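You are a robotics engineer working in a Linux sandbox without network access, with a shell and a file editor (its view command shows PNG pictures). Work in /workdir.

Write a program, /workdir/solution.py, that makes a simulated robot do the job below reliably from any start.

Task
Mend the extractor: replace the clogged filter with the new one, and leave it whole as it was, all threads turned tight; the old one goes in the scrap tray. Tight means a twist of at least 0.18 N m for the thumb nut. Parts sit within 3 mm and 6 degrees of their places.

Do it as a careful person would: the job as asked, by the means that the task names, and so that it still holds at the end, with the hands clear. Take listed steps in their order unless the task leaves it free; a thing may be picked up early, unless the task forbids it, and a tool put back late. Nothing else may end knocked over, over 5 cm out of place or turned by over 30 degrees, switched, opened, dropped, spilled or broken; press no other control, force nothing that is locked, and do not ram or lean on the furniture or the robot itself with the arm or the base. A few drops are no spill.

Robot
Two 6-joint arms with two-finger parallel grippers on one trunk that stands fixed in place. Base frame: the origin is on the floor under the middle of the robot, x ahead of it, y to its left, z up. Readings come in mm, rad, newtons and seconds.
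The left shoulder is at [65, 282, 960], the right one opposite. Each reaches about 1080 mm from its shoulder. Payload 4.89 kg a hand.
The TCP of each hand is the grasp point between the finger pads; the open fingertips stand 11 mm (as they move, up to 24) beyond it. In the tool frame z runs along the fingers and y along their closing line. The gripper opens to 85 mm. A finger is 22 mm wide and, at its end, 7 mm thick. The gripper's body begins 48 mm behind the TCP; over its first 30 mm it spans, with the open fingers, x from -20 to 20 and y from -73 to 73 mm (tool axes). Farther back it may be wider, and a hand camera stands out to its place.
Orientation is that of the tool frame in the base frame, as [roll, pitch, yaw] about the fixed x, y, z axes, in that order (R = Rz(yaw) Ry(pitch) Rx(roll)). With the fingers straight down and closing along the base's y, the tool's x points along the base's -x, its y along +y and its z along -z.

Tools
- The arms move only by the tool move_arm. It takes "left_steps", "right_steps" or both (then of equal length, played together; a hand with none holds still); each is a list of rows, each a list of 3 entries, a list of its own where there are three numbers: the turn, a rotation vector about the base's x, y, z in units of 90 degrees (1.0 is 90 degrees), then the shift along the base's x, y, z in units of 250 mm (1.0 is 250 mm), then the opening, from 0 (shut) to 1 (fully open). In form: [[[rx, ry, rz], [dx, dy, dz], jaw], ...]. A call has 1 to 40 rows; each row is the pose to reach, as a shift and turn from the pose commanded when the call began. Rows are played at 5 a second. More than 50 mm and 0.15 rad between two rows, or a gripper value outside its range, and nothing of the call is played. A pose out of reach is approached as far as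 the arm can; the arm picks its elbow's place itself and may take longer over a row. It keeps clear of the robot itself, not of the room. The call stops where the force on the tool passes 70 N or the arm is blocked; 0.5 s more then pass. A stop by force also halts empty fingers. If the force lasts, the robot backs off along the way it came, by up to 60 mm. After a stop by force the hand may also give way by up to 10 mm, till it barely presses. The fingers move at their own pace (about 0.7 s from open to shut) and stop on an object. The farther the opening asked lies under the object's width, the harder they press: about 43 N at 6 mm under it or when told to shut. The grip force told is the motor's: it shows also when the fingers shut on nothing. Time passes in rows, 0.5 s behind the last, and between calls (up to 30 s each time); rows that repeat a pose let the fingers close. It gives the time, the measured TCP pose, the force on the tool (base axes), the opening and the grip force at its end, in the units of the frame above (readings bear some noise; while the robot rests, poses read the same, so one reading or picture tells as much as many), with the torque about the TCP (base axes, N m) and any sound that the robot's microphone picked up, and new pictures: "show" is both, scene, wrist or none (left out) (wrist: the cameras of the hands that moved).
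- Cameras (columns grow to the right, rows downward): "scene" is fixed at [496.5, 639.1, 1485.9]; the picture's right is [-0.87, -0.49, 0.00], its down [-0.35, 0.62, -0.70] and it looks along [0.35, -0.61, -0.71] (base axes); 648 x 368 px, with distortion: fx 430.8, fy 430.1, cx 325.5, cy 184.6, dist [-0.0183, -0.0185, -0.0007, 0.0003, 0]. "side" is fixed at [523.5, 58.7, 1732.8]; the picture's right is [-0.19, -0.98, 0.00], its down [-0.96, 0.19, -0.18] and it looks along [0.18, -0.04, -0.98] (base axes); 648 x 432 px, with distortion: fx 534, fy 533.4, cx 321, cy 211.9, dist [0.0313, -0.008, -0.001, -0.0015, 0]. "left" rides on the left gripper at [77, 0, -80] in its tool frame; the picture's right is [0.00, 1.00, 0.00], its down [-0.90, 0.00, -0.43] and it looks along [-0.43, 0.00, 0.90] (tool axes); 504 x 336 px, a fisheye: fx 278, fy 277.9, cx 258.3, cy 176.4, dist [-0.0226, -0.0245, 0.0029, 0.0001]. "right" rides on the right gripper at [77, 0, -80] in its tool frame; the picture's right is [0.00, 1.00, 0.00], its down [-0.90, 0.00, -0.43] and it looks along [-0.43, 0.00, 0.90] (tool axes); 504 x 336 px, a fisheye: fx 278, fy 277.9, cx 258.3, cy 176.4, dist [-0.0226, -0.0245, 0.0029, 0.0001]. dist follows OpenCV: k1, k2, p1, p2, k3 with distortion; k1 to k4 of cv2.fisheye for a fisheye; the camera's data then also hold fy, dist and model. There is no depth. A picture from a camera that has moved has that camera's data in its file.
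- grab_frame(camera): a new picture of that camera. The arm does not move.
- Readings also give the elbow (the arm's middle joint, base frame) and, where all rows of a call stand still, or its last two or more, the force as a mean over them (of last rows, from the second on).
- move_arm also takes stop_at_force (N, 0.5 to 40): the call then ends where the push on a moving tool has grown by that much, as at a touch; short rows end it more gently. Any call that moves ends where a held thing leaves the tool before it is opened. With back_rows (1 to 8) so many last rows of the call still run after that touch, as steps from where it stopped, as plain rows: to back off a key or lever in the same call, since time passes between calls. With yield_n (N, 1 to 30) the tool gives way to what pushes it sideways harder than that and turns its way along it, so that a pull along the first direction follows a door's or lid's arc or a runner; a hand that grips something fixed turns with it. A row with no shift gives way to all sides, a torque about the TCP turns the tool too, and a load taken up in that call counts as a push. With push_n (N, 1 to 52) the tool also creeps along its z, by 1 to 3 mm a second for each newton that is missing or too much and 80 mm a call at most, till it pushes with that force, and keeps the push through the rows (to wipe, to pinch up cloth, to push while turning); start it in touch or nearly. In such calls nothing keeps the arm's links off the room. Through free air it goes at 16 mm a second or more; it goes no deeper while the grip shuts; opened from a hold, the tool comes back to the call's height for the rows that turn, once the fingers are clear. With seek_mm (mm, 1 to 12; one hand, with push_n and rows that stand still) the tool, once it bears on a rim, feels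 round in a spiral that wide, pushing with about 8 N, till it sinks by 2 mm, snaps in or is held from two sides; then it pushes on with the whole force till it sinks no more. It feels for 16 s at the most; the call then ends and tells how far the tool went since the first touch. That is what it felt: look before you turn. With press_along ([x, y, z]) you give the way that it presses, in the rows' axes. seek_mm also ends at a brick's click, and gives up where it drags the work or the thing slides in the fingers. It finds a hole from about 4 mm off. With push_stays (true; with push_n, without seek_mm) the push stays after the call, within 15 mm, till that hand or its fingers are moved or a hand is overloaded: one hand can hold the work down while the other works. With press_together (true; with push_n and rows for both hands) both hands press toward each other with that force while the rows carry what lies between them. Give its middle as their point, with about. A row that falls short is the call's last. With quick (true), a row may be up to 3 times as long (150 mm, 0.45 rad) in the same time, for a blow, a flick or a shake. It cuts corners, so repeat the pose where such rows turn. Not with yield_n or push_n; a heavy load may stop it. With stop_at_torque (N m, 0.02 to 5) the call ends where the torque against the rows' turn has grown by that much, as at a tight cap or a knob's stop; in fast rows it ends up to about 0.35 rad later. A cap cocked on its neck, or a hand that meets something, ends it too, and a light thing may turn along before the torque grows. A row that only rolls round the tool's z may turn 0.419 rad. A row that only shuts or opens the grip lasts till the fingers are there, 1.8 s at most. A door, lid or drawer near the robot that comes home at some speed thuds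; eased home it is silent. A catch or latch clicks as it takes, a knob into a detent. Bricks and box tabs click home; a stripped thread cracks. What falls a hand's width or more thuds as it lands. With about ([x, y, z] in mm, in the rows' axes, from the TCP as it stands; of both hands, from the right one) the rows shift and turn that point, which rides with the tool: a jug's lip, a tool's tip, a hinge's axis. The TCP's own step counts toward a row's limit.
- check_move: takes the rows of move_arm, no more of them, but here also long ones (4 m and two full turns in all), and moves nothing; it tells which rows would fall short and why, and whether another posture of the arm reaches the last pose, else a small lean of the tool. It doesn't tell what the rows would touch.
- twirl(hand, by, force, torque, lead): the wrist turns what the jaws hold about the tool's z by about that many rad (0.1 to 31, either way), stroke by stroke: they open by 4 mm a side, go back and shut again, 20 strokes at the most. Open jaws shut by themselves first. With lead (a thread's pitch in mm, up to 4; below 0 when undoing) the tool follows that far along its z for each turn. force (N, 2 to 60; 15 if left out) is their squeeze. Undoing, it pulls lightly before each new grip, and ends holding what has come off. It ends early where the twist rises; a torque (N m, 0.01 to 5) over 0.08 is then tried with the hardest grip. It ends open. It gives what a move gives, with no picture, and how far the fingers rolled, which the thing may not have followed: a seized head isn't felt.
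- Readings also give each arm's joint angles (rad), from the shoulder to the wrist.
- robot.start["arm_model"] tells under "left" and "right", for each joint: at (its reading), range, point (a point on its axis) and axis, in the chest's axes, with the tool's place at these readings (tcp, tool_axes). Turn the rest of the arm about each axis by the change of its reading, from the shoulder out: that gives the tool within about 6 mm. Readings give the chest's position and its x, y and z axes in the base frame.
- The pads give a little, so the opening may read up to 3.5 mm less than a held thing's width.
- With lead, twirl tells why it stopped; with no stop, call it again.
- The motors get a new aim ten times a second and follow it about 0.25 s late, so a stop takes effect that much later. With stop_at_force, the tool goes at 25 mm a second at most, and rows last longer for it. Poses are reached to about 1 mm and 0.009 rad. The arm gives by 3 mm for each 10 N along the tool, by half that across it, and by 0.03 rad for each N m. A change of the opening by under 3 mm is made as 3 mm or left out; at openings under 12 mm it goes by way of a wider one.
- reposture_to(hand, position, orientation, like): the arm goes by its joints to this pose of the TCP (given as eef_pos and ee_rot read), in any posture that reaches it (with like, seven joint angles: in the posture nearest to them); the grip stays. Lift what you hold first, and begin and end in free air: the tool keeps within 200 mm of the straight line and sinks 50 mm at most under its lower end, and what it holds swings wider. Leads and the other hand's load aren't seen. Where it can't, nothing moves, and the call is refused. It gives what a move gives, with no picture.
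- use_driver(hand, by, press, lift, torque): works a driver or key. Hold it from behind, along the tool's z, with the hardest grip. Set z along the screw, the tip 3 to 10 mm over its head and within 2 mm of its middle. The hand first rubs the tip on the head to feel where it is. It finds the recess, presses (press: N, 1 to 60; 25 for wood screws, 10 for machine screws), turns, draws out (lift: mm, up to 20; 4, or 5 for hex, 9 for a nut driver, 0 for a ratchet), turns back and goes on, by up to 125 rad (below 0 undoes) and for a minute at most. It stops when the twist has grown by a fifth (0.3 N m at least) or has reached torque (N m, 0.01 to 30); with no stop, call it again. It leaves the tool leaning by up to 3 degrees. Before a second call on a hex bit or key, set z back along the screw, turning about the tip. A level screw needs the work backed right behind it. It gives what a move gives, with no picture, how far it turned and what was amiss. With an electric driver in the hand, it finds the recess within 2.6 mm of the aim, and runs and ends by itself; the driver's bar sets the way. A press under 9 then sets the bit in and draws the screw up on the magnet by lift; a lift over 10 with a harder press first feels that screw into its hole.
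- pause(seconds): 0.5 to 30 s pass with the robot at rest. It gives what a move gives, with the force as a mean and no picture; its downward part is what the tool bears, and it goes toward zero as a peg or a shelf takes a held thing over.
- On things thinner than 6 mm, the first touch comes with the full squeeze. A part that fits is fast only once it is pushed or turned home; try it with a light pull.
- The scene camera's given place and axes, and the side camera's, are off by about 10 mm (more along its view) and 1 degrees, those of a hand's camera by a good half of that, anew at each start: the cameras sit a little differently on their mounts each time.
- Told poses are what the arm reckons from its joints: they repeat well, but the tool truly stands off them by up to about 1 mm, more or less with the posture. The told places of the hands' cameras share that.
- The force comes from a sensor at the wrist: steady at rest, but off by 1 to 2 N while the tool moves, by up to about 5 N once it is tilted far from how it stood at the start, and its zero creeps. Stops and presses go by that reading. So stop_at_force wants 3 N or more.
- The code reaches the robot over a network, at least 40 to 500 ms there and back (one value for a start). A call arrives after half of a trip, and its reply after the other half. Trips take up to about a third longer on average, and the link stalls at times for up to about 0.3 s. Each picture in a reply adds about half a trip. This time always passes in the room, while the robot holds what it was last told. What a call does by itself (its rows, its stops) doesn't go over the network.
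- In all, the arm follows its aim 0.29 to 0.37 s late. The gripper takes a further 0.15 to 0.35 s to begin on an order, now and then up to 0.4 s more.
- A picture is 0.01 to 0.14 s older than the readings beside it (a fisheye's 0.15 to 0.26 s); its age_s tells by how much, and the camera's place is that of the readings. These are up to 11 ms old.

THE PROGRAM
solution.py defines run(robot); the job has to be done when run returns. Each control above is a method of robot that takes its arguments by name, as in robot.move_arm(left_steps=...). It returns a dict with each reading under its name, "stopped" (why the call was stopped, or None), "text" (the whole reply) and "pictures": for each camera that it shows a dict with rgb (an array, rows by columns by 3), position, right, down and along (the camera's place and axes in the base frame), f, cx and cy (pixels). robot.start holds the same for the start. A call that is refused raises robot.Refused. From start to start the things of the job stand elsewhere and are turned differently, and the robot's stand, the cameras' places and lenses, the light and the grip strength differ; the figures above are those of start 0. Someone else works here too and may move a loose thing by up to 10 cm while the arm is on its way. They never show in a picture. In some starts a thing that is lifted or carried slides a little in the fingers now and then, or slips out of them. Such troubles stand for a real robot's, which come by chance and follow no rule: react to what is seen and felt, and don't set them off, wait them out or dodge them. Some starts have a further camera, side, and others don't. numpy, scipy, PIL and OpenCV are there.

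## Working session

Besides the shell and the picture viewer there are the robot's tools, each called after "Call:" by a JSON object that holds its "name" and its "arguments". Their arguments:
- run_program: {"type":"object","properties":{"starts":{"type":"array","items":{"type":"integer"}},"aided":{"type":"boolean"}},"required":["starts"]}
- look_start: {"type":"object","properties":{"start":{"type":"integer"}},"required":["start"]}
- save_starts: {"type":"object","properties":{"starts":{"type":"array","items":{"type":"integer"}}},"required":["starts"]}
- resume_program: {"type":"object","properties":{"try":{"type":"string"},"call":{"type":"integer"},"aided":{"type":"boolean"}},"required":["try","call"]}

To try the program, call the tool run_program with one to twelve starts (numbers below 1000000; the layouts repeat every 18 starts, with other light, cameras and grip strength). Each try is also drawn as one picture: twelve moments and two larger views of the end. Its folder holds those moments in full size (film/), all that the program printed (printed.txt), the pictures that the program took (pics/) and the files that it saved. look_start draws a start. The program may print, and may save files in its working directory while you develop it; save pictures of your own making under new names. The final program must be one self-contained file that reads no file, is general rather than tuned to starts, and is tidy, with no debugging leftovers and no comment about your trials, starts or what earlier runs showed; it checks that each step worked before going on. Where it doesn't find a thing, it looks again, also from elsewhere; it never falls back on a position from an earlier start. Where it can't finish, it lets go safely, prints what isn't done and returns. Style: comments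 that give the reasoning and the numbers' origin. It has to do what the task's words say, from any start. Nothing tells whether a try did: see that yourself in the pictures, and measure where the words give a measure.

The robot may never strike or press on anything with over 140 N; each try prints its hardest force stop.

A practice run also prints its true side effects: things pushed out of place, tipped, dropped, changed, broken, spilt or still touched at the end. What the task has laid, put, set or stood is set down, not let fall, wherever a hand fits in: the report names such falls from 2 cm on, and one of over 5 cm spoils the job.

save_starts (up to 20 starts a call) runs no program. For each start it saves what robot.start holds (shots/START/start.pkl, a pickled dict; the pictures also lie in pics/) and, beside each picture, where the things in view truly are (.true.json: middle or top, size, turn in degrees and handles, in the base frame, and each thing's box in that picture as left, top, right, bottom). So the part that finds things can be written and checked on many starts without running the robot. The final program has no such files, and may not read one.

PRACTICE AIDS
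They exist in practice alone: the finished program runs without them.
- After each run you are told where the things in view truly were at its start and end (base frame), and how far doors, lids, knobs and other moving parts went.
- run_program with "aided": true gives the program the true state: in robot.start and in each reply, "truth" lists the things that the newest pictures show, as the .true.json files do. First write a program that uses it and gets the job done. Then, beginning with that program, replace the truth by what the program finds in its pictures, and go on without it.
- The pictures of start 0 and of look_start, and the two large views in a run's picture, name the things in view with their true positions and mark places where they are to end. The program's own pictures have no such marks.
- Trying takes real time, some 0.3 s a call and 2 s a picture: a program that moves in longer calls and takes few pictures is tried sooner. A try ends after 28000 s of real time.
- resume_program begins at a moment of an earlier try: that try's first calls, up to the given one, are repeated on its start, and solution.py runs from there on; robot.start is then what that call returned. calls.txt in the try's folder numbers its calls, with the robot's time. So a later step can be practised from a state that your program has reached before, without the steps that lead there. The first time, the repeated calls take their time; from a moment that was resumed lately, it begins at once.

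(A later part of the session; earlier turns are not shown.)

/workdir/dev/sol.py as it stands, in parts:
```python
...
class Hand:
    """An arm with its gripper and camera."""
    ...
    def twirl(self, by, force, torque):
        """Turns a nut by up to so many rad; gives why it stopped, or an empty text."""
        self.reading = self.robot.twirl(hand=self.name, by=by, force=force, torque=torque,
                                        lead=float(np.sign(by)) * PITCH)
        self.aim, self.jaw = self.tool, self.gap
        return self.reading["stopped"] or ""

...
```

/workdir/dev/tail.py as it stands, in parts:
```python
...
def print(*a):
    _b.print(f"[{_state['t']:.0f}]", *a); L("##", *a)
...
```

View /workdir/runs/027_start3004/film.png

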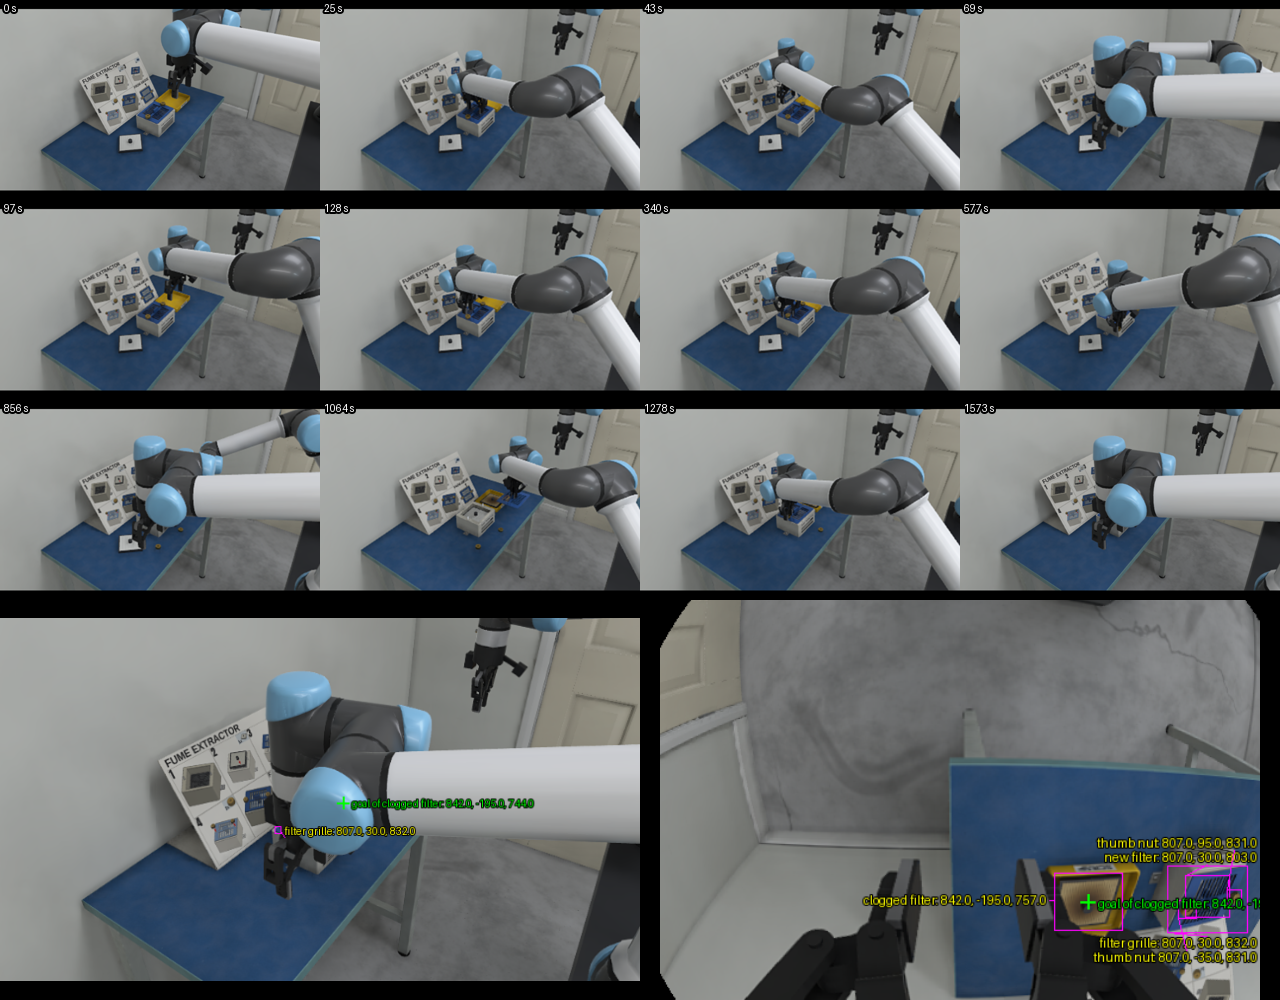

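```bash
cd /workdir; ls runs/027_start3004; grep -n twirl runs/027_start3004/calls.txt | cut -c1-330; echo; for d in runs/027_*; do echo $d; grep twirl $d/calls.txt | grep -v '"by": -\|by=-' | cut -c1-260 | tail -8 | grep -i "torque\|twist" | tail -8; done | head -120
```

```text
calls.txt
film
film.png
pics
printed.txt
solution.py
55:55 203.7 s twirl
57:57 271.9 s twirl
59:59 340.4 s twirl
61:61 406.8 s twirl
63:63 477.7 s twirl
65:65 547.5 s twirl
72:72 569.6 s twirl
88:88 675.8 s twirl
90:90 744.7 s twirl
92:92 812.6 s twirl
94:94 833.0 s twirl
225:225 1212.6 s twirl
227:227 1278.3 s twirl
229:229 1315.9 s twirl
269:269 1461.2 s twirl
271:271 1527.9 s twirl
273:273 1566.5 s twirl

runs/027_start3001
runs/027_start3002
runs/027_start3003
runs/027_start3004
runs/027_start3005
runs/027_start3006
runs/027_start3007
runs/027_start3008
runs/027_start3009
runs/027_start3010
runs/027_start3011
runs/027_start3012
```

```bash
cd /workdir && sed -n 45,76p runs/027_start3004/calls.txt; ls runs/027_start3004/pics | head -60; cat > dev/probe3004.py <<'E'
def run(robot):
    print(robot.start["text"][:900])
E
cp dev/probe3004.py solution.py
```

```text
45 112.0 s move_arm
46 115.3 s move_arm
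47 115.5 s grab_frame
48 119.8 s move_arm
49 119.9 s grab_frame
50 125.5 s move_arm
51 125.7 s grab_frame
52 128.0 s move_arm
53 128.2 s grab_frame
54 131.1 s move_arm
55 203.7 s twirl
56 204.9 s move_arm
57 271.9 s twirl
58 273.1 s move_arm
59 340.4 s twirl
60 341.7 s move_arm
61 406.8 s twirl
62 408.1 s move_arm
63 477.7 s twirl
64 478.9 s move_arm
65 547.5 s twirl
66 549.4 s move_arm
67 554.9 s move_arm
68 555.0 s grab_frame
69 557.3 s move_arm
70 557.5 s grab_frame
71 560.1 s move_arm
72 569.6 s twirl
73 571.7 s move_arm
74 577.0 s move_arm
75 577.1 s grab_frame
76 582.4 s move_arm
000_left.json
000_left.png
000_right.json
000_right.png
000_scene.json
000_scene.png
000_side.json
000_side.png
003_right.json
003_right.png
016_left.json
016_left.png
019_left.json
019_left.png
021_left.json
021_left.png
024_left.json
024_left.png
026_left.json
026_left.png
029_left.json
029_left.png
032_left.json
032_left.png
036_right.json
036_right.png
039_right.json
039_right.png
041_right.json
041_right.png
044_right.json
044_right.png
047_right.json
047_right.png
049_right.json
049_right.png
052_right.json
052_right.png
056_left.json
056_left.png
060_right.json
060_right.png
064_left.json
064_left.png
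067_left.json
067_left.png
069_left.json
069_left.png
072_left.json
072_left.png
093_left.json
093_left.png
095_left.json
095_left.png
101_left.json
101_left.png
107_left.json
107_left.png
110_right.json
110_right.png
```

```bash
cd /workdir && cat > dev/probe3004.py <<'E'


def run(robot):
    """Replays the unscrewing with the replies shown."""
    hand = Hand(robot, "left") if False else None
    r = robot.start
    print(r["text"][:700])
    name = "left"
    for i in range(8):
        r = robot.twirl(hand=name, by=-31, force=40, torque=1.0, lead=-1.0)
        print(i, r["stopped"], r[name + "_eef_pos"], r[name + "_finger_gap"], r[name + "_force"])
        print("   ", [l for l in r["text"].splitlines() if "roll" in l or "turn" in l][:3])
        if abs(r[name + "_finger_gap"] - 26) < 3:
            break
E
cat dev/sol.py dev/probe3004.py > solution.py; ls runs/027_start3004/pics/*.png | sed -n 22,30p
```

```text
runs/027_start3004/pics/064_left.png
runs/027_start3004/pics/067_left.png
runs/027_start3004/pics/069_left.png
runs/027_start3004/pics/072_left.png
runs/027_start3004/pics/093_left.png
runs/027_start3004/pics/095_left.png
runs/027_start3004/pics/101_left.png
runs/027_start3004/pics/107_left.png
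runs/027_start3004/pics/110_right.png
```

Call:
{"name": "resume_program", "arguments": {"try": "027_start3004", "call": 55, "aided": true}}

```text
start 3004: the program ran to its end; ended at 335 s after 2 calls; force stops 0; side effects: fx nut0 is still touched; picture: runs/028_start3004/film.png
truly, at the start (base frame, mm): new filter middle [825.0, 217.0, 753.0], turned -139.0 degrees; filter grille middle [807.0, 30.0, 832.0], turned -90.0 degrees; thumb nut middle [807.0, 96.0, 831.0], turned -90.0 degrees; thumb nut middle [807.0, -35.0, 831.0], turned -90.0 degrees; clogged filter middle [807.0, 30.0, 803.0], turned -90.0 degrees; scrap tray top [842.0, -195.0, 744.0], turned -90.0 degrees; scrap tray middle [842.0, -195.0, 754.0], turned -90.0 degrees
truly, at the end (base frame, mm): new filter middle [825.0, 217.0, 753.0], turned -139.0 degrees; filter grille middle [807.0, 30.0, 832.0], turned -90.0 degrees; thumb nut middle [807.0, 95.0, 842.0], turned 48.0 degrees; thumb nut middle [807.0, -36.0, 831.0], turned -90.0 degrees; clogged filter middle [807.0, 30.0, 803.0], turned -90.0 degrees; scrap tray top [842.0, -195.0, 744.0], turned -90.0 degrees; extractor leaflet middle [1042.0, 17.0, 873.0], turned -92.0 degrees; scrap tray middle [842.0, -195.0, 754.0], turned -90.0 degrees
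time_s: 203.7
left_eef_pos: [807.2, 95.6, 852.4]
left_ee_rot: [3.131, 0.009, -0.703]
left_force: [0.0, -0.8, -0.1]
left_mean force: [-0.16, -0.88, -0.04]
left_torque: [0.11, -0.01, 0.0]
left_finger_gap: 38.7
left_grip_force: 0.1
left_joint angles: [0.243, 0.909, 0.0, 0.99, 1.885, 1.566, 2.681]
left_elbow: [384.0, 332.9, 1221.0]
right_eef_pos: [560.0, -400.0, 1060.2]
right_ee_rot: [-3.14, 0.0, 3.141]
right_force: [0.0, 0.1, -0.3]
right_mean force: [0.13, 0.18, -0.14]
right_torque: [-0.04, 0.01, -0.02]
right_finger_gap: 85.3
right_grip_force: 0.1
right_joint angles: [-0.23, -0.002, 0.0, 1.785, 1.784, 1.573, -0.232]
right_elbow: [61.2, -412.8, 1385.0]
chest position: [0.2, 0.1, 959.9]
chest axe
0 None [807.3, 95.4, 854.3] 38.7 [0.2, 0.1, -0.9]
    ['fingers rolled: -12.566']
1 it has come off its thread and is still held [807.1, 95.5, 861.2] 26.0 [-0.1, -0.8, -1.2]
    ['fingers rolled: -12.566']
```

```bash
cd /workdir && cat > dev/probe3004.py <<'E'


def run(robot):
    r = robot.start
    name = "left"
    print(r["stopped"], r[name + "_eef_pos"], r[name + "_ee_rot"], r[name + "_finger_gap"], r[name + "_force"])
    print([l for l in r["text"].splitlines() if "roll" in l or "turn" in l][:3])
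    g = robot.grab_frame(camera="left")
    print([(t["name"], t.get("centre"), t.get("yaw"), t.get("tilt")) for t in g.get("truth", []) if "nut" in t["name"]])
E
cat dev/sol.py dev/probe3004.py > solution.py
```

```text
(no output)
```

Call:
{"name": "resume_program", "arguments": {"try": "027_start3004", "call": 57, "aided": true}}

```text
start 3004: the program ran to its end; ended at 272 s after 1 calls; force stops 0; side effects: none; picture: runs/029_start3004/film.png
truly, at the start (base frame, mm): new filter middle [825.0, 217.0, 753.0], turned -139.0 degrees; filter grille middle [807.0, 30.0, 832.0], turned -90.0 degrees; thumb nut middle [807.0, 96.0, 831.0], turned -90.0 degrees; thumb nut middle [807.0, -35.0, 831.0], turned -90.0 degrees; clogged filter middle [807.0, 30.0, 803.0], turned -90.0 degrees; scrap tray top [842.0, -195.0, 744.0], turned -90.0 degrees; scrap tray middle [842.0, -195.0, 754.0], turned -90.0 degrees
truly, at the end (base frame, mm): new filter middle [825.0, 217.0, 753.0], turned -139.0 degrees; filter grille middle [807.0, 30.0, 832.0], turned -90.0 degrees; thumb nut middle [807.0, 96.0, 836.0], turned 49.0 degrees; thumb nut middle [807.0, -36.0, 831.0], turned -90.0 degrees; clogged filter middle [807.0, 30.0, 803.0], turned -90.0 degrees; scrap tray top [842.0, -195.0, 744.0], turned -90.0 degrees; extractor leaflet middle [1042.0, 17.0, 873.0], turned -92.0 degrees; scrap tray middle [842.0, -195.0, 754.0], turned -90.0 degrees
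None [806.6, 96.0, 855.2] [3.138, 0.005, -0.707] 38.7 [0.0, -0.4, -0.4]
['fingers rolled: -12.566']
[('thumb nut', [807.0, 96.0, 836.0], 49.0, 0), ('thumb nut', [807.0, -36.0, 831.0], -90.0, 0)]
```

Call:
{"name": "resume_program", "arguments": {"try": "027_start3004", "call": 59, "aided": true}}

```text
start 3004: the program ran to its end; ended at 341 s after 1 calls; force stops 0; side effects: none; picture: runs/030_start3004/film.png
truly, at the start (base frame, mm): new filter middle [825.0, 217.0, 753.0], turned -139.0 degrees; filter grille middle [807.0, 30.0, 832.0], turned -90.0 degrees; thumb nut middle [807.0, 96.0, 831.0], turned -90.0 degrees; thumb nut middle [807.0, -35.0, 831.0], turned -90.0 degrees; clogged filter middle [807.0, 30.0, 803.0], turned -90.0 degrees; scrap tray top [842.0, -195.0, 744.0], turned -90.0 degrees; scrap tray middle [842.0, -195.0, 754.0], turned -90.0 degrees
truly, at the end (base frame, mm): new filter middle [825.0, 217.0, 753.0], turned -139.0 degrees; filter grille middle [807.0, 30.0, 832.0], turned -90.0 degrees; thumb nut middle [807.0, 96.0, 837.0], turned 48.0 degrees; thumb nut middle [807.0, -36.0, 831.0], turned -90.0 degrees; clogged filter middle [807.0, 30.0, 803.0], turned -90.0 degrees; scrap tray top [842.0, -195.0, 744.0], turned -90.0 degrees; extractor leaflet middle [1042.0, 17.0, 873.0], turned -92.0 degrees; scrap tray middle [842.0, -195.0, 754.0], turned -90.0 degrees
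None [806.7, 95.8, 858.3] [3.138, 0.002, -0.71] 38.7 [-0.1, -0.8, -0.2]
['fingers rolled: -12.566']
[('thumb nut', [807.0, 96.0, 837.0], 48.0, 0), ('thumb nut', [807.0, -36.0, 831.0], -90.0, 0)]
```

Call:
{"name": "resume_program", "arguments": {"try": "027_start3004", "call": 61, "aided": true}}

```text
start 3004: the program ran to its end; ended at 407 s after 1 calls; force stops 0; side effects: none; picture: runs/031_start3004/film.png
truly, at the start (base frame, mm): new filter middle [825.0, 217.0, 753.0], turned -139.0 degrees; filter grille middle [807.0, 30.0, 832.0], turned -90.0 degrees; thumb nut middle [807.0, 96.0, 831.0], turned -90.0 degrees; thumb nut middle [807.0, -35.0, 831.0], turned -90.0 degrees; clogged filter middle [807.0, 30.0, 803.0], turned -90.0 degrees; scrap tray top [842.0, -195.0, 744.0], turned -90.0 degrees; scrap tray middle [842.0, -195.0, 754.0], turned -90.0 degrees
truly, at the end (base frame, mm): new filter middle [825.0, 217.0, 753.0], turned -139.0 degrees; filter grille middle [807.0, 30.0, 832.0], turned -90.0 degrees; thumb nut middle [807.0, 96.0, 837.0], turned -23.0 degrees; thumb nut middle [807.0, -36.0, 831.0], turned -90.0 degrees; clogged filter middle [807.0, 30.0, 803.0], turned -90.0 degrees; scrap tray top [842.0, -195.0, 744.0], turned -90.0 degrees; extractor leaflet middle [1042.0, 17.0, 873.0], turned -92.0 degrees; scrap tray middle [842.0, -195.0, 754.0], turned -90.0 degrees
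None [807.3, 95.7, 856.2] [3.136, 0.01, -0.691] 38.5 [0.2, -0.2, -0.5]
['fingers rolled: -9.425']
[('thumb nut', [807.0, 96.0, 837.0], -23.0, 0), ('thumb nut', [807.0, -36.0, 831.0], -90.0, 0)]
```

Call:
{"name": "resume_program", "arguments": {"try": "027_start3004", "call": 65, "aided": true}}

```text
start 3004: the program ran to its end; ended at 548 s after 1 calls; force stops 0; side effects: none; picture: runs/032_start3004/film.png
truly, at the start (base frame, mm): new filter middle [825.0, 217.0, 753.0], turned -139.0 degrees; filter grille middle [807.0, 30.0, 832.0], turned -90.0 degrees; thumb nut middle [807.0, 96.0, 831.0], turned -90.0 degrees; thumb nut middle [807.0, -35.0, 831.0], turned -90.0 degrees; clogged filter middle [807.0, 30.0, 803.0], turned -90.0 degrees; scrap tray top [842.0, -195.0, 744.0], turned -90.0 degrees; scrap tray middle [842.0, -195.0, 754.0], turned -90.0 degrees
truly, at the end (base frame, mm): new filter middle [825.0, 217.0, 753.0], turned -139.0 degrees; filter grille middle [807.0, 30.0, 832.0], turned -90.0 degrees; thumb nut middle [807.0, 96.0, 837.0], turned -22.0 degrees; thumb nut middle [807.0, -36.0, 831.0], turned -90.0 degrees; clogged filter middle [807.0, 30.0, 803.0], turned -90.0 degrees; scrap tray top [842.0, -195.0, 744.0], turned -90.0 degrees; extractor leaflet middle [1042.0, 17.0, 873.0], turned -92.0 degrees; scrap tray middle [842.0, -195.0, 754.0], turned -90.0 degrees
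None [807.0, 95.7, 858.1] [3.136, 0.009, -0.703] 38.5 [0.1, -0.5, -0.3]
['fingers rolled: -12.566']
[('thumb nut', [807.0, 96.0, 837.0], -22.0, 0), ('thumb nut', [807.0, -36.0, 831.0], -90.0, 0)]
```

```bash
cd /workdir && cp dev/sol_v8.py solution.py && cmp solution.py runs/027_start3001/solution.py && echo identical
```

```text
identical
```

Call:
{"name": "run_program", "arguments": {"starts": [3013,3014,3015,3016,3017,3018,3019,3020,3021,3022,3023,3024]}}

```text
start 3013: the program ran to its end; ended at 2096 s after 393 calls; force stops 0; side effects: none; picture: runs/033_start3013/film.png
truly, at the start (base frame, mm): new filter middle [800.0, 335.0, 753.0], turned 104.0 degrees; filter grille middle [857.0, 80.0, 832.0], turned -90.0 degrees; thumb nut middle [857.0, 146.0, 831.0], turned -90.0 degrees; thumb nut middle [857.0, 15.0, 831.0], turned -90.0 degrees; clogged filter middle [857.0, 80.0, 803.0], turned -90.0 degrees; scrap tray top [892.0, -145.0, 744.0], turned -90.0 degrees; scrap tray middle [892.0, -145.0, 754.0], turned -90.0 degrees
truly, at the end (base frame, mm): new filter middle [858.0, 80.0, 803.0], turned 90.0 degrees; filter grille middle [857.0, 80.0, 832.0], turned -90.0 degrees; thumb nut middle [857.0, 146.0, 831.0], turned -98.0 degrees; thumb nut middle [857.0, 15.0, 831.0], turned 61.0 degrees; clogged filter middle [892.0, -148.0, 757.0], turned -88.0 degrees; scrap tray top [892.0, -148.0, 744.0], turned -88.0 degrees
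done: find the extractor
done: calibrate the left camera
done: calibrate the right camera
done: find the scrap tray
done: find the new filter
  setback: the thumb nut slipped out of the fingers
done: take off the first thumb nut
done: take off the second thumb nut
  setback: the grille slipped out of the fingers
  setback: the grille isn't to be seen
  setback: the grille isn't to be seen
done: take off the grille
  setback: the clogged filter slipped out of the fingers
done: put the clogged filter in the scrap tray
done: fit the new filter
done: fit the grille
done: fit and tighten the first thumb nut
done: fit and tighten the second thumb nut

start 3014: the program ran to its end; ended at 1331 s after 269 calls; force stops 0; side effects: none; picture: runs/033_start3014/film.png
truly, at the start (base frame, mm): new filter middle [781.0, 346.0, 753.0], turned -22.0 degrees; filter grille middle [807.0, 130.0, 832.0], turned -90.0 degrees; thumb nut middle [807.0, 196.0, 831.0], turned -90.0 degrees; thumb nut middle [807.0, 65.0, 831.0], turned -90.0 degrees; clogged filter middle [807.0, 130.0, 803.0], turned -90.0 degrees; scrap tray top [842.0, -95.0, 744.0], turned -90.0 degrees; scrap tray middle [842.0, -95.0, 754.0], turned -90.0 degrees
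truly, at the end (base frame, mm): new filter middle [807.0, 130.0, 803.0], turned -90.0 degrees; filter grille middle [807.0, 130.0, 832.0], turned -90.0 degrees; thumb nut middle [807.0, 196.0, 831.0], turned 58.0 degrees; thumb nut middle [807.0, 65.0, 831.0], turned -120.0 degrees; clogged filter middle [841.0, -95.0, 757.0], turned -90.0 degrees; scrap tray top [842.0, -95.0, 744.0], turned -90.0 degrees
done: find the extractor
done: calibrate the left camera
done: calibrate the right camera
done: find the scrap tray
done: find the new filter
done: take off the first thumb nut
done: take off the second thumb nut
done: take off the grille
done: put the clogged filter in the scrap tray
  setback: the new filter is no longer where it was seen
done: fit the new filter
done: fit the grille
done: fit and tighten the first thumb nut
done: fit and tighten the second thumb nut

start 3015: the program ran to its end; ended at 1273 s after 255 calls; force stops 0; side effects: none; picture: runs/033_start3015/film.png
truly, at the start (base frame, mm): new filter middle [720.0, 339.0, 753.0], turned 82.0 degrees; filter grille middle [807.0, 130.0, 832.0], turned -90.0 degrees; thumb nut middle [807.0, 196.0, 831.0], turned -90.0 degrees; thumb nut middle [807.0, 65.0, 831.0], turned -90.0 degrees; clogged filter middle [807.0, 130.0, 803.0], turned -90.0 degrees; scrap tray top [842.0, -95.0, 744.0], turned -90.0 degrees; scrap tray middle [842.0, -95.0, 754.0], turned -90.0 degrees
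truly, at the end (base frame, mm): new filter middle [807.0, 130.0, 803.0], turned 90.0 degrees; filter grille middle [807.0, 130.0, 832.0], turned -90.0 degrees; thumb nut middle [807.0, 196.0, 831.0], turned -125.0 degrees; thumb nut middle [807.0, 65.0, 831.0], turned -121.0 degrees; clogged filter middle [841.0, -96.0, 757.0], turned -90.0 degrees; scrap tray top [842.0, -95.0, 744.0], turned -90.0 degrees
done: find the extractor
done: calibrate the left camera
done: calibrate the right camera
done: find the scrap tray
done: find the new filter
done: take off the first thumb nut
done: take off the second thumb nut
done: take off the grille
done: put the clogged filter in the scrap tray
done: fit the new filter
done: fit the grille
done: fit and tighten the first thumb nut
done: fit and tighten the second thumb nut

start 3016: the program ran to its end; ended at 1507 s after 269 calls; force stops 0; side effects: none; picture: runs/033_start3016/film.png
truly, at the start (base frame, mm): new filter middle [799.0, 148.0, 753.0], turned 129.0 degrees; filter grille middle [857.0, -70.0, 832.0], turned -90.0 degrees; thumb nut middle [857.0, -4.0, 831.0], turned -90.0 degrees; thumb nut middle [857.0, -135.0, 831.0], turned -90.0 degrees; clogged filter middle [857.0, -70.0, 803.0], turned -90.0 degrees; scrap tray top [892.0, -295.0, 744.0], turned -90.0 degrees; scrap tray middle [892.0, -295.0, 754.0], turned -90.0 degrees
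truly, at the end (base frame, mm): new filter middle [857.0, -70.0, 803.0], turned 90.0 degrees; filter grille middle [857.0, -70.0, 832.0], turned -90.0 degrees; thumb nut middle [857.0, -4.0, 831.0], turned -15.0 degrees; thumb nut middle [857.0, -135.0, 831.0], turned 119.0 degrees; clogged filter middle [891.0, -295.0, 757.0], turned -90.0 degrees; scrap tray top [892.0, -295.0, 744.0], turned -90.0 degrees
done: find the extractor
done: calibrate the left camera
done: calibrate the right camera
done: find the scrap tray
done: find the new filter
done: take off the first thumb nut
done: take off the second thumb nut
done: take off the grille
done: put the clogged filter in the scrap tray
done: fit the new filter
done: fit the grille
done: fit and tighten the first thumb nut
done: fit and tighten the second thumb nut

start 3017: the program ran to its end; ended at 1537 s after 326 calls; force stops 0; side effects: none; picture: runs/033_start3017/film.png
truly, at the start (base frame, mm): new filter middle [785.0, 269.0, 753.0], turned -28.0 degrees; filter grille middle [857.0, 80.0, 832.0], turned -90.0 degrees; thumb nut middle [857.0, 146.0, 831.0], turned -90.0 degrees; thumb nut middle [857.0, 15.0, 831.0], turned -90.0 degrees; clogged filter middle [857.0, 80.0, 803.0], turned -90.0 degrees; scrap tray top [892.0, -145.0, 744.0], turned -90.0 degrees
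truly, at the end (base frame, mm): new filter middle [857.0, 80.0, 803.0], turned -90.0 degrees; filter grille middle [857.0, 80.0, 832.0], turned -90.0 degrees; thumb nut middle [857.0, 146.0, 831.0], turned 54.0 degrees; thumb nut middle [857.0, 15.0, 831.0], turned -93.0 degrees; clogged filter middle [891.0, -145.0, 757.0], turned -90.0 degrees; scrap tray top [892.0, -145.0, 744.0], turned -90.0 degrees
done: find the extractor
done: calibrate the left camera
done: calibrate the right camera
done: find the scrap tray
done: find the new filter
done: take off the first thumb nut
  setback: the thumb nut slipped out of the fingers
done: take off the second thumb nut
done: take off the grille
done: put the clogged filter in the scrap tray
  setback: the new filter slipped out of the fingers
done: fit the new filter
done: fit the grille
done: fit and tighten the first thumb nut
  setback: the thumb nut slipped out of the fingers
done: fit and tighten the second thumb nut

start 3018: the program ran to its end; ended at 1240 s after 267 calls; force stops 0; side effects: none; picture: runs/033_start3018/film.png
truly, at the start (base frame, mm): new filter middle [830.0, 177.0, 753.0], turned 74.0 degrees; filter grille middle [857.0, -20.0, 832.0], turned -90.0 degrees; thumb nut middle [857.0, 46.0, 831.0], turned -90.0 degrees; thumb nut middle [857.0, -85.0, 831.0], turned -90.0 degrees; clogged filter middle [857.0, -20.0, 803.0], turned -90.0 degrees; scrap tray top [892.0, -245.0, 744.0], turned -90.0 degrees; scrap tray middle [892.0, -245.0, 754.0], turned -90.0 degrees
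truly, at the end (base frame, mm): new filter middle [857.0, -20.0, 803.0], turned 90.0 degrees; filter grille middle [858.0, -20.0, 832.0], turned -90.0 degrees; thumb nut middle [857.0, 46.0, 831.0], turned -121.0 degrees; thumb nut middle [857.0, -86.0, 831.0], turned -119.0 degrees; clogged filter middle [891.0, -246.0, 757.0], turned -90.0 degrees; scrap tray top [892.0, -245.0, 744.0], turned -90.0 degrees
done: find the extractor
done: calibrate the left camera
done: calibrate the right camera
done: find the scrap tray
done: find the new filter
done: take off the first thumb nut
done: take off the second thumb nut
done: take off the grille
  setback: the clogged filter slipped out of the fingers
done: put the clogged filter in the scrap tray
done: fit the new filter
done: fit the grille
done: fit and tighten the first thumb nut
done: fit and tighten the second thumb nut

start 3019: the program ran to its end; ended at 1438 s after 265 calls; force stops 0; side effects: none; picture: runs/033_start3019/film.png
truly, at the start (base frame, mm): new filter middle [850.0, 242.0, 753.0], turned 77.0 degrees; filter grille middle [857.0, 30.0, 832.0], turned -90.0 degrees; thumb nut middle [857.0, 96.0, 831.0], turned -90.0 degrees; thumb nut middle [857.0, -35.0, 831.0], turned -90.0 degrees; clogged filter middle [857.0, 30.0, 803.0], turned -90.0 degrees; scrap tray top [892.0, -195.0, 744.0], turned -90.0 degrees; scrap tray middle [892.0, -195.0, 754.0], turned -90.0 degrees
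truly, at the end (base frame, mm): new filter middle [857.0, 30.0, 803.0], turned 90.0 degrees; filter grille middle [857.0, 30.0, 832.0], turned -90.0 degrees; thumb nut middle [857.0, 95.0, 831.0], turned 162.0 degrees; thumb nut middle [857.0, -35.0, 831.0], turned -124.0 degrees; clogged filter middle [892.0, -195.0, 757.0], turned -90.0 degrees; scrap tray top [892.0, -195.0, 744.0], turned -90.0 degrees
done: find the extractor
done: calibrate the left camera
done: calibrate the right camera
done: find the scrap tray
done: find the new filter
done: take off the first thumb nut
done: take off the second thumb nut
done: take off the grille
done: put the clogged filter in the scrap tray
done: fit the new filter
done: fit the grille
done: fit and tighten the first thumb nut
done: fit and tighten the second thumb nut

start 3020: the program ran to its end; ended at 1416 s after 267 calls; force stops 0; side effects: none; picture: runs/033_start3020/film.png
truly, at the start (base frame, mm): new filter middle [751.0, 303.0, 753.0], turned 87.0 degrees; filter grille middle [857.0, 130.0, 832.0], turned -90.0 degrees; thumb nut middle [857.0, 196.0, 831.0], turned -90.0 degrees; thumb nut middle [857.0, 65.0, 831.0], turned -90.0 degrees; clogged filter middle [857.0, 130.0, 803.0], turned -90.0 degrees; scrap tray top [892.0, -95.0, 744.0], turned -90.0 degrees
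truly, at the end (base frame, mm): new filter middle [857.0, 130.0, 803.0], turned 90.0 degrees; filter grille middle [856.0, 130.0, 832.0], turned -90.0 degrees; thumb nut middle [857.0, 196.0, 831.0], turned 56.0 degrees; thumb nut middle [857.0, 65.0, 831.0], turned -122.0 degrees; clogged filter middle [892.0, -95.0, 757.0], turned -90.0 degrees; scrap tray top [892.0, -95.0, 744.0], turned -90.0 degrees
done: find the extractor
done: calibrate the left camera
done: calibrate the right camera
done: find the scrap tray
done: find the new filter
done: take off the first thumb nut
done: take off the second thumb nut
done: take off the grille
done: put the clogged filter in the scrap tray
  setback: the new filter is no longer where it was seen
done: fit the new filter
done: fit the grille
done: fit and tighten the first thumb nut
done: fit and tighten the second thumb nut

start 3021: the program ran to its end; ended at 1296 s after 259 calls; force stops 0; side effects: none; picture: runs/033_start3021/film.png
truly, at the start (base frame, mm): new filter middle [827.0, 151.0, 753.0], turned 146.0 degrees; filter grille middle [807.0, -70.0, 832.0], turned -90.0 degrees; thumb nut middle [807.0, -4.0, 831.0], turned -90.0 degrees; thumb nut middle [807.0, -135.0, 831.0], turned -90.0 degrees; clogged filter middle [807.0, -70.0, 803.0], turned -90.0 degrees; scrap tray top [842.0, -295.0, 744.0], turned -90.0 degrees
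truly, at the end (base frame, mm): new filter middle [806.0, -70.0, 803.0], turned 90.0 degrees; filter grille middle [807.0, -70.0, 832.0], turned -90.0 degrees; thumb nut middle [807.0, -4.0, 831.0], turned 63.0 degrees; thumb nut middle [807.0, -135.0, 831.0], turned -113.0 degrees; clogged filter middle [842.0, -294.0, 757.0], turned -90.0 degrees; scrap tray top [842.0, -295.0, 744.0], turned -90.0 degrees; scrap tray middle [842.0, -295.0, 754.0], turned -90.0 degrees
done: find the extractor
done: calibrate the left camera
done: calibrate the right camera
done: find the scrap tray
done: find the new filter
done: take off the first thumb nut
done: take off the second thumb nut
done: take off the grille
done: put the clogged filter in the scrap tray
done: fit the new filter
done: fit the grille
done: fit and tighten the first thumb nut
done: fit and tighten the second thumb nut

start 3022: the program ran to its end; ended at 1361 s after 265 calls; force stops 0; side effects: none; picture: runs/033_start3022/film.png
truly, at the start (base frame, mm): new filter middle [825.0, 217.0, 753.0], turned -139.0 degrees; filter grille middle [807.0, 30.0, 832.0], turned -90.0 degrees; thumb nut middle [807.0, 96.0, 831.0], turned -90.0 degrees; thumb nut middle [807.0, -35.0, 831.0], turned -90.0 degrees; clogged filter middle [807.0, 30.0, 803.0], turned -90.0 degrees; scrap tray top [842.0, -195.0, 744.0], turned -90.0 degrees; scrap tray middle [842.0, -195.0, 754.0], turned -90.0 degrees
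truly, at the end (base frame, mm): new filter middle [807.0, 30.0, 803.0], turned -90.0 degrees; filter grille middle [807.0, 30.0, 832.0], turned -90.0 degrees; thumb nut middle [807.0, 95.0, 831.0], turned -122.0 degrees; thumb nut middle [807.0, -36.0, 831.0], turned -123.0 degrees; clogged filter middle [843.0, -195.0, 757.0], turned -90.0 degrees; scrap tray top [842.0, -195.0, 744.0], turned -90.0 degrees
done: find the extractor
done: calibrate the left camera
done: calibrate the right camera
done: find the scrap tray
done: find the new filter
done: take off the first thumb nut
done: take off the second thumb nut
done: take off the grille
done: put the clogged filter in the scrap tray
done: fit the new filter
done: fit the grille
done: fit and tighten the first thumb nut
done: fit and tighten the second thumb nut

start 3023: the program ran to its end; ended at 1476 s after 269 calls; force stops 0; side effects: none; picture: runs/033_start3023/film.png
truly, at the start (base frame, mm): new filter middle [790.0, 203.0, 753.0], turned 18.0 degrees; filter grille middle [807.0, 30.0, 832.0], turned -90.0 degrees; thumb nut middle [807.0, 96.0, 831.0], turned -90.0 degrees; thumb nut middle [807.0, -35.0, 831.0], turned -90.0 degrees; clogged filter middle [807.0, 30.0, 803.0], turned -90.0 degrees; scrap tray top [842.0, -195.0, 744.0], turned -90.0 degrees; scrap tray middle [842.0, -195.0, 754.0], turned -90.0 degrees
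truly, at the end (base frame, mm): new filter middle [807.0, 29.0, 803.0], turned 90.0 degrees; filter grille middle [807.0, 30.0, 832.0], turned -90.0 degrees; thumb nut middle [807.0, 96.0, 831.0], turned 134.0 degrees; thumb nut middle [807.0, -35.0, 831.0], turned -124.0 degrees; clogged filter middle [842.0, -195.0, 757.0], turned -90.0 degrees; scrap tray top [842.0, -195.0, 744.0], turned -90.0 degrees
done: find the extractor
done: calibrate the left camera
done: calibrate the right camera
done: find the scrap tray
done: find the new filter
done: take off the first thumb nut
done: take off the second thumb nut
done: take off the grille
done: put the clogged filter in the scrap tray
done: fit the new filter
done: fit the grille
done: fit and tighten the first thumb nut
done: fit and tighten the second thumb nut

start 3024: the program ran to its end; ended at 1270 s after 257 calls; force stops 0; side effects: none; picture: runs/033_start3024/film.png
truly, at the start (base frame, mm): new filter middle [742.0, 323.0, 753.0], turned -120.0 degrees; filter grille middle [807.0, 80.0, 832.0], turned -90.0 degrees; thumb nut middle [807.0, 146.0, 831.0], turned -90.0 degrees; thumb nut middle [807.0, 15.0, 831.0], turned -90.0 degrees; clogged filter middle [807.0, 80.0, 803.0], turned -90.0 degrees; scrap tray top [842.0, -145.0, 744.0], turned -90.0 degrees; scrap tray middle [842.0, -145.0, 754.0], turned -90.0 degrees
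truly, at the end (base frame, mm): new filter middle [807.0, 80.0, 803.0], turned -90.0 degrees; filter grille middle [808.0, 80.0, 832.0], turned -90.0 degrees; thumb nut middle [807.0, 146.0, 831.0], turned -123.0 degrees; thumb nut middle [807.0, 15.0, 831.0], turned -120.0 degrees; clogged filter middle [842.0, -145.0, 757.0], turned -90.0 degrees; scrap tray top [842.0, -145.0, 744.0], turned -90.0 degrees
done: find the extractor
done: calibrate the left camera
done: calibrate the right camera
done: find the scrap tray
done: find the new filter
done: take off the first thumb nut
done: take off the second thumb nut
done: take off the grille
done: put the clogged filter in the scrap tray
done: fit the new filter
done: fit the grille
done: fit and tighten the first thumb nut
done: fit and tighten the second thumb nut
```

```bash
cd /workdir && cat dev/off.py | head -70; grep -c . runs/033_start3013/calls.txt; ls runs/033_start3013/pics/*.png | sed 's/.*\///' | tr '\n' ' '
```

```text
"""offline helpers: rebuild Views from a run's views.pkl"""
import sys, pickle, importlib, time
sys.path.insert(0,'/workdir/dev')
import numpy as np, cv2
import sol
from sol import *
np.set_printoptions(precision=2, suppress=True, linewidth=200)
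def load(run):
    return pickle.load(open(f'/workdir/runs/{run}/views.pkl','rb'))
def mk(d, mount=None):
    return View(d['pic'], d['tool'], d['mount'] if mount is None else mount, d['gap'], d.get('cast',0.06))
def f(T): return f"{T[:3,3]} yaw {yaw_of(T):.2f} tilt {tilt_of(T):.1f}"
def draw(v, items=(), sc=2, crop=None, label=''):
    im=cv2.resize(v.lens['rgb'][...,::-1].copy(),None,fx=sc,fy=sc,interpolation=cv2.INTER_CUBIC)
    for part,T,col in items:
        P=apply(T,part.points); s=v.shows(P)
        for p,ok in zip(v.pixels(P),s):
            cv2.circle(im,tuple(int(round(c*16)) for c in (p+0.5)*sc-0.5),16,col if ok else (128,128,128),-1,cv2.LINE_AA,4)
    if crop: im=im[crop[1]*sc:crop[3]*sc,crop[0]*sc:crop[2]*sc].copy()
    cv2.putText(im,label,(5,15),0,0.5,(0,0,255),1)
    return im
def sheet(ims,cols,out='/workdir/dev/g.png'):
    ims=list(ims)
    while len(ims)%cols: ims.append(np.zeros_like(ims[0]))
    cv2.imwrite(out,np.vstack([np.hstack(ims[r:r+cols]) for r in range(0,len(ims),cols)]))
def mkjob(rim):
    class R: pass
    r=R(); r.start=pickle.load(open('/workdir/shots/100/start.pkl','rb')); r.Refused=Miss
    j=Job(r); j.rim=rim
    for h in j.hands: h.rim=rim
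    return j
if __name__=='__main__':
    run=sys.argv[1]; V=load(run); cols=int(sys.argv[2]); sc=int(sys.argv[3])
    sheet([draw(mk(V[int(i)]),sc=sc,label=f"{i} {V[int(i)]['by']}") for i in sys.argv[4:]],cols)
def recorded(run, name, hand, gap=85.0):
    import json
    p=json.load(open(f'/workdir/runs/{run}/pics/{name}.json')); p['rgb']=cv2.imread(f'/workdir/runs/{run}/pics/{name}.png')[...,::-1].copy()
    cam=np.eye(4); cam[:3,:3]=Rotation.from_matrix(np.array([p['right'],p['down'],p['along']]).T).as_matrix(); cam[:3,3]=p['position']
    m=np.eye(4); m[:3,:3]=np.array([[0, 1, 0], [-0.9026, 0, -0.4305], [-0.4305, 0, 0.9026]]).T; m[:3,3]=77,0,-80
    return View(p, cam@inv(m), hand.mount, gap, hand.cast)
def replay_cal(run, rim):
    import os
    names=sorted(n[:-4] for n in os.listdir(f'/workdir/runs/{run}/pics') if n.endswith('png') and not n.startswith('000'))
    j=mkjob(rim); it=iter(names[1:])
    j.look_from=lambda hand,*a,**k: recorded(run,next(it),hand)
    for h in j.hands: j.calibrate(h)
    del j.look_from
    return j
393
000_left.png 000_right.png 000_scene.png 000_side.png 003_left.png 006_left.png 017_left.png 020_left.png 022_left.png 025_left.png 028_left.png 030_left.png 034_left.png 038_right.png 041_right.png 044_right.png 046_right.png 049_right.png 051_right.png 055_right.png 059_left.png 063_right.png 067_left.png 070_left.png 072_left.png 075_left.png 087_left.png 092_left.png 095_left.png 097_left.png 099_left.png 101_left.png 104_left.png 108_left.png 110_left.png 112_left.png 119_left.png 125_left.png 127_left.png 130_left.png 144_left.png 151_left.png 153_left.png 155_left.png 157_left.png 167_left.png 169_left.png 172_left.png 174_left.png 178_right.png 181_left.png 185_right.png 188_left.png 192_right.png 194_right.png 198_left.png 200_left.png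 203_left.png 206_left.png 208_left.png 210_left.png 214_right.png 217_left.png 220_right.png 224_left.png 227_right.png 229_right.png 233_left.png 235_left.png 238_left.png 240_left.png 243_left.png 245_left.png 248_right.png 251_left.png 255_right.png 257_right.png 259_right.png 261_right.png 267_right.png 273_right.png 275_right.png 278_left.png 290_right.png 293_left.png 302_right.png 309_right.png 312_left.png 314_left.png 316_left.png 318_left.png 324_left.png 326_left.png 332_left.png 335_right.png 338_left.png 341_left.png 343_left.png 349_left.png 351_left.png 357_left.png 359_left.png 361_left.png 363_left.png 365_left.png 368_left.png 371_left.png 373_left.png 375_left.png 381_left.png 384_left.png 390_left.png 400_left.png 402_left.png 404_left.png 406_left.png 408_left.png 411_left.png 414_left.png 416_left.png 418_left.png 424_left.png 426_left.png 433_left.png 443_left.png 
```

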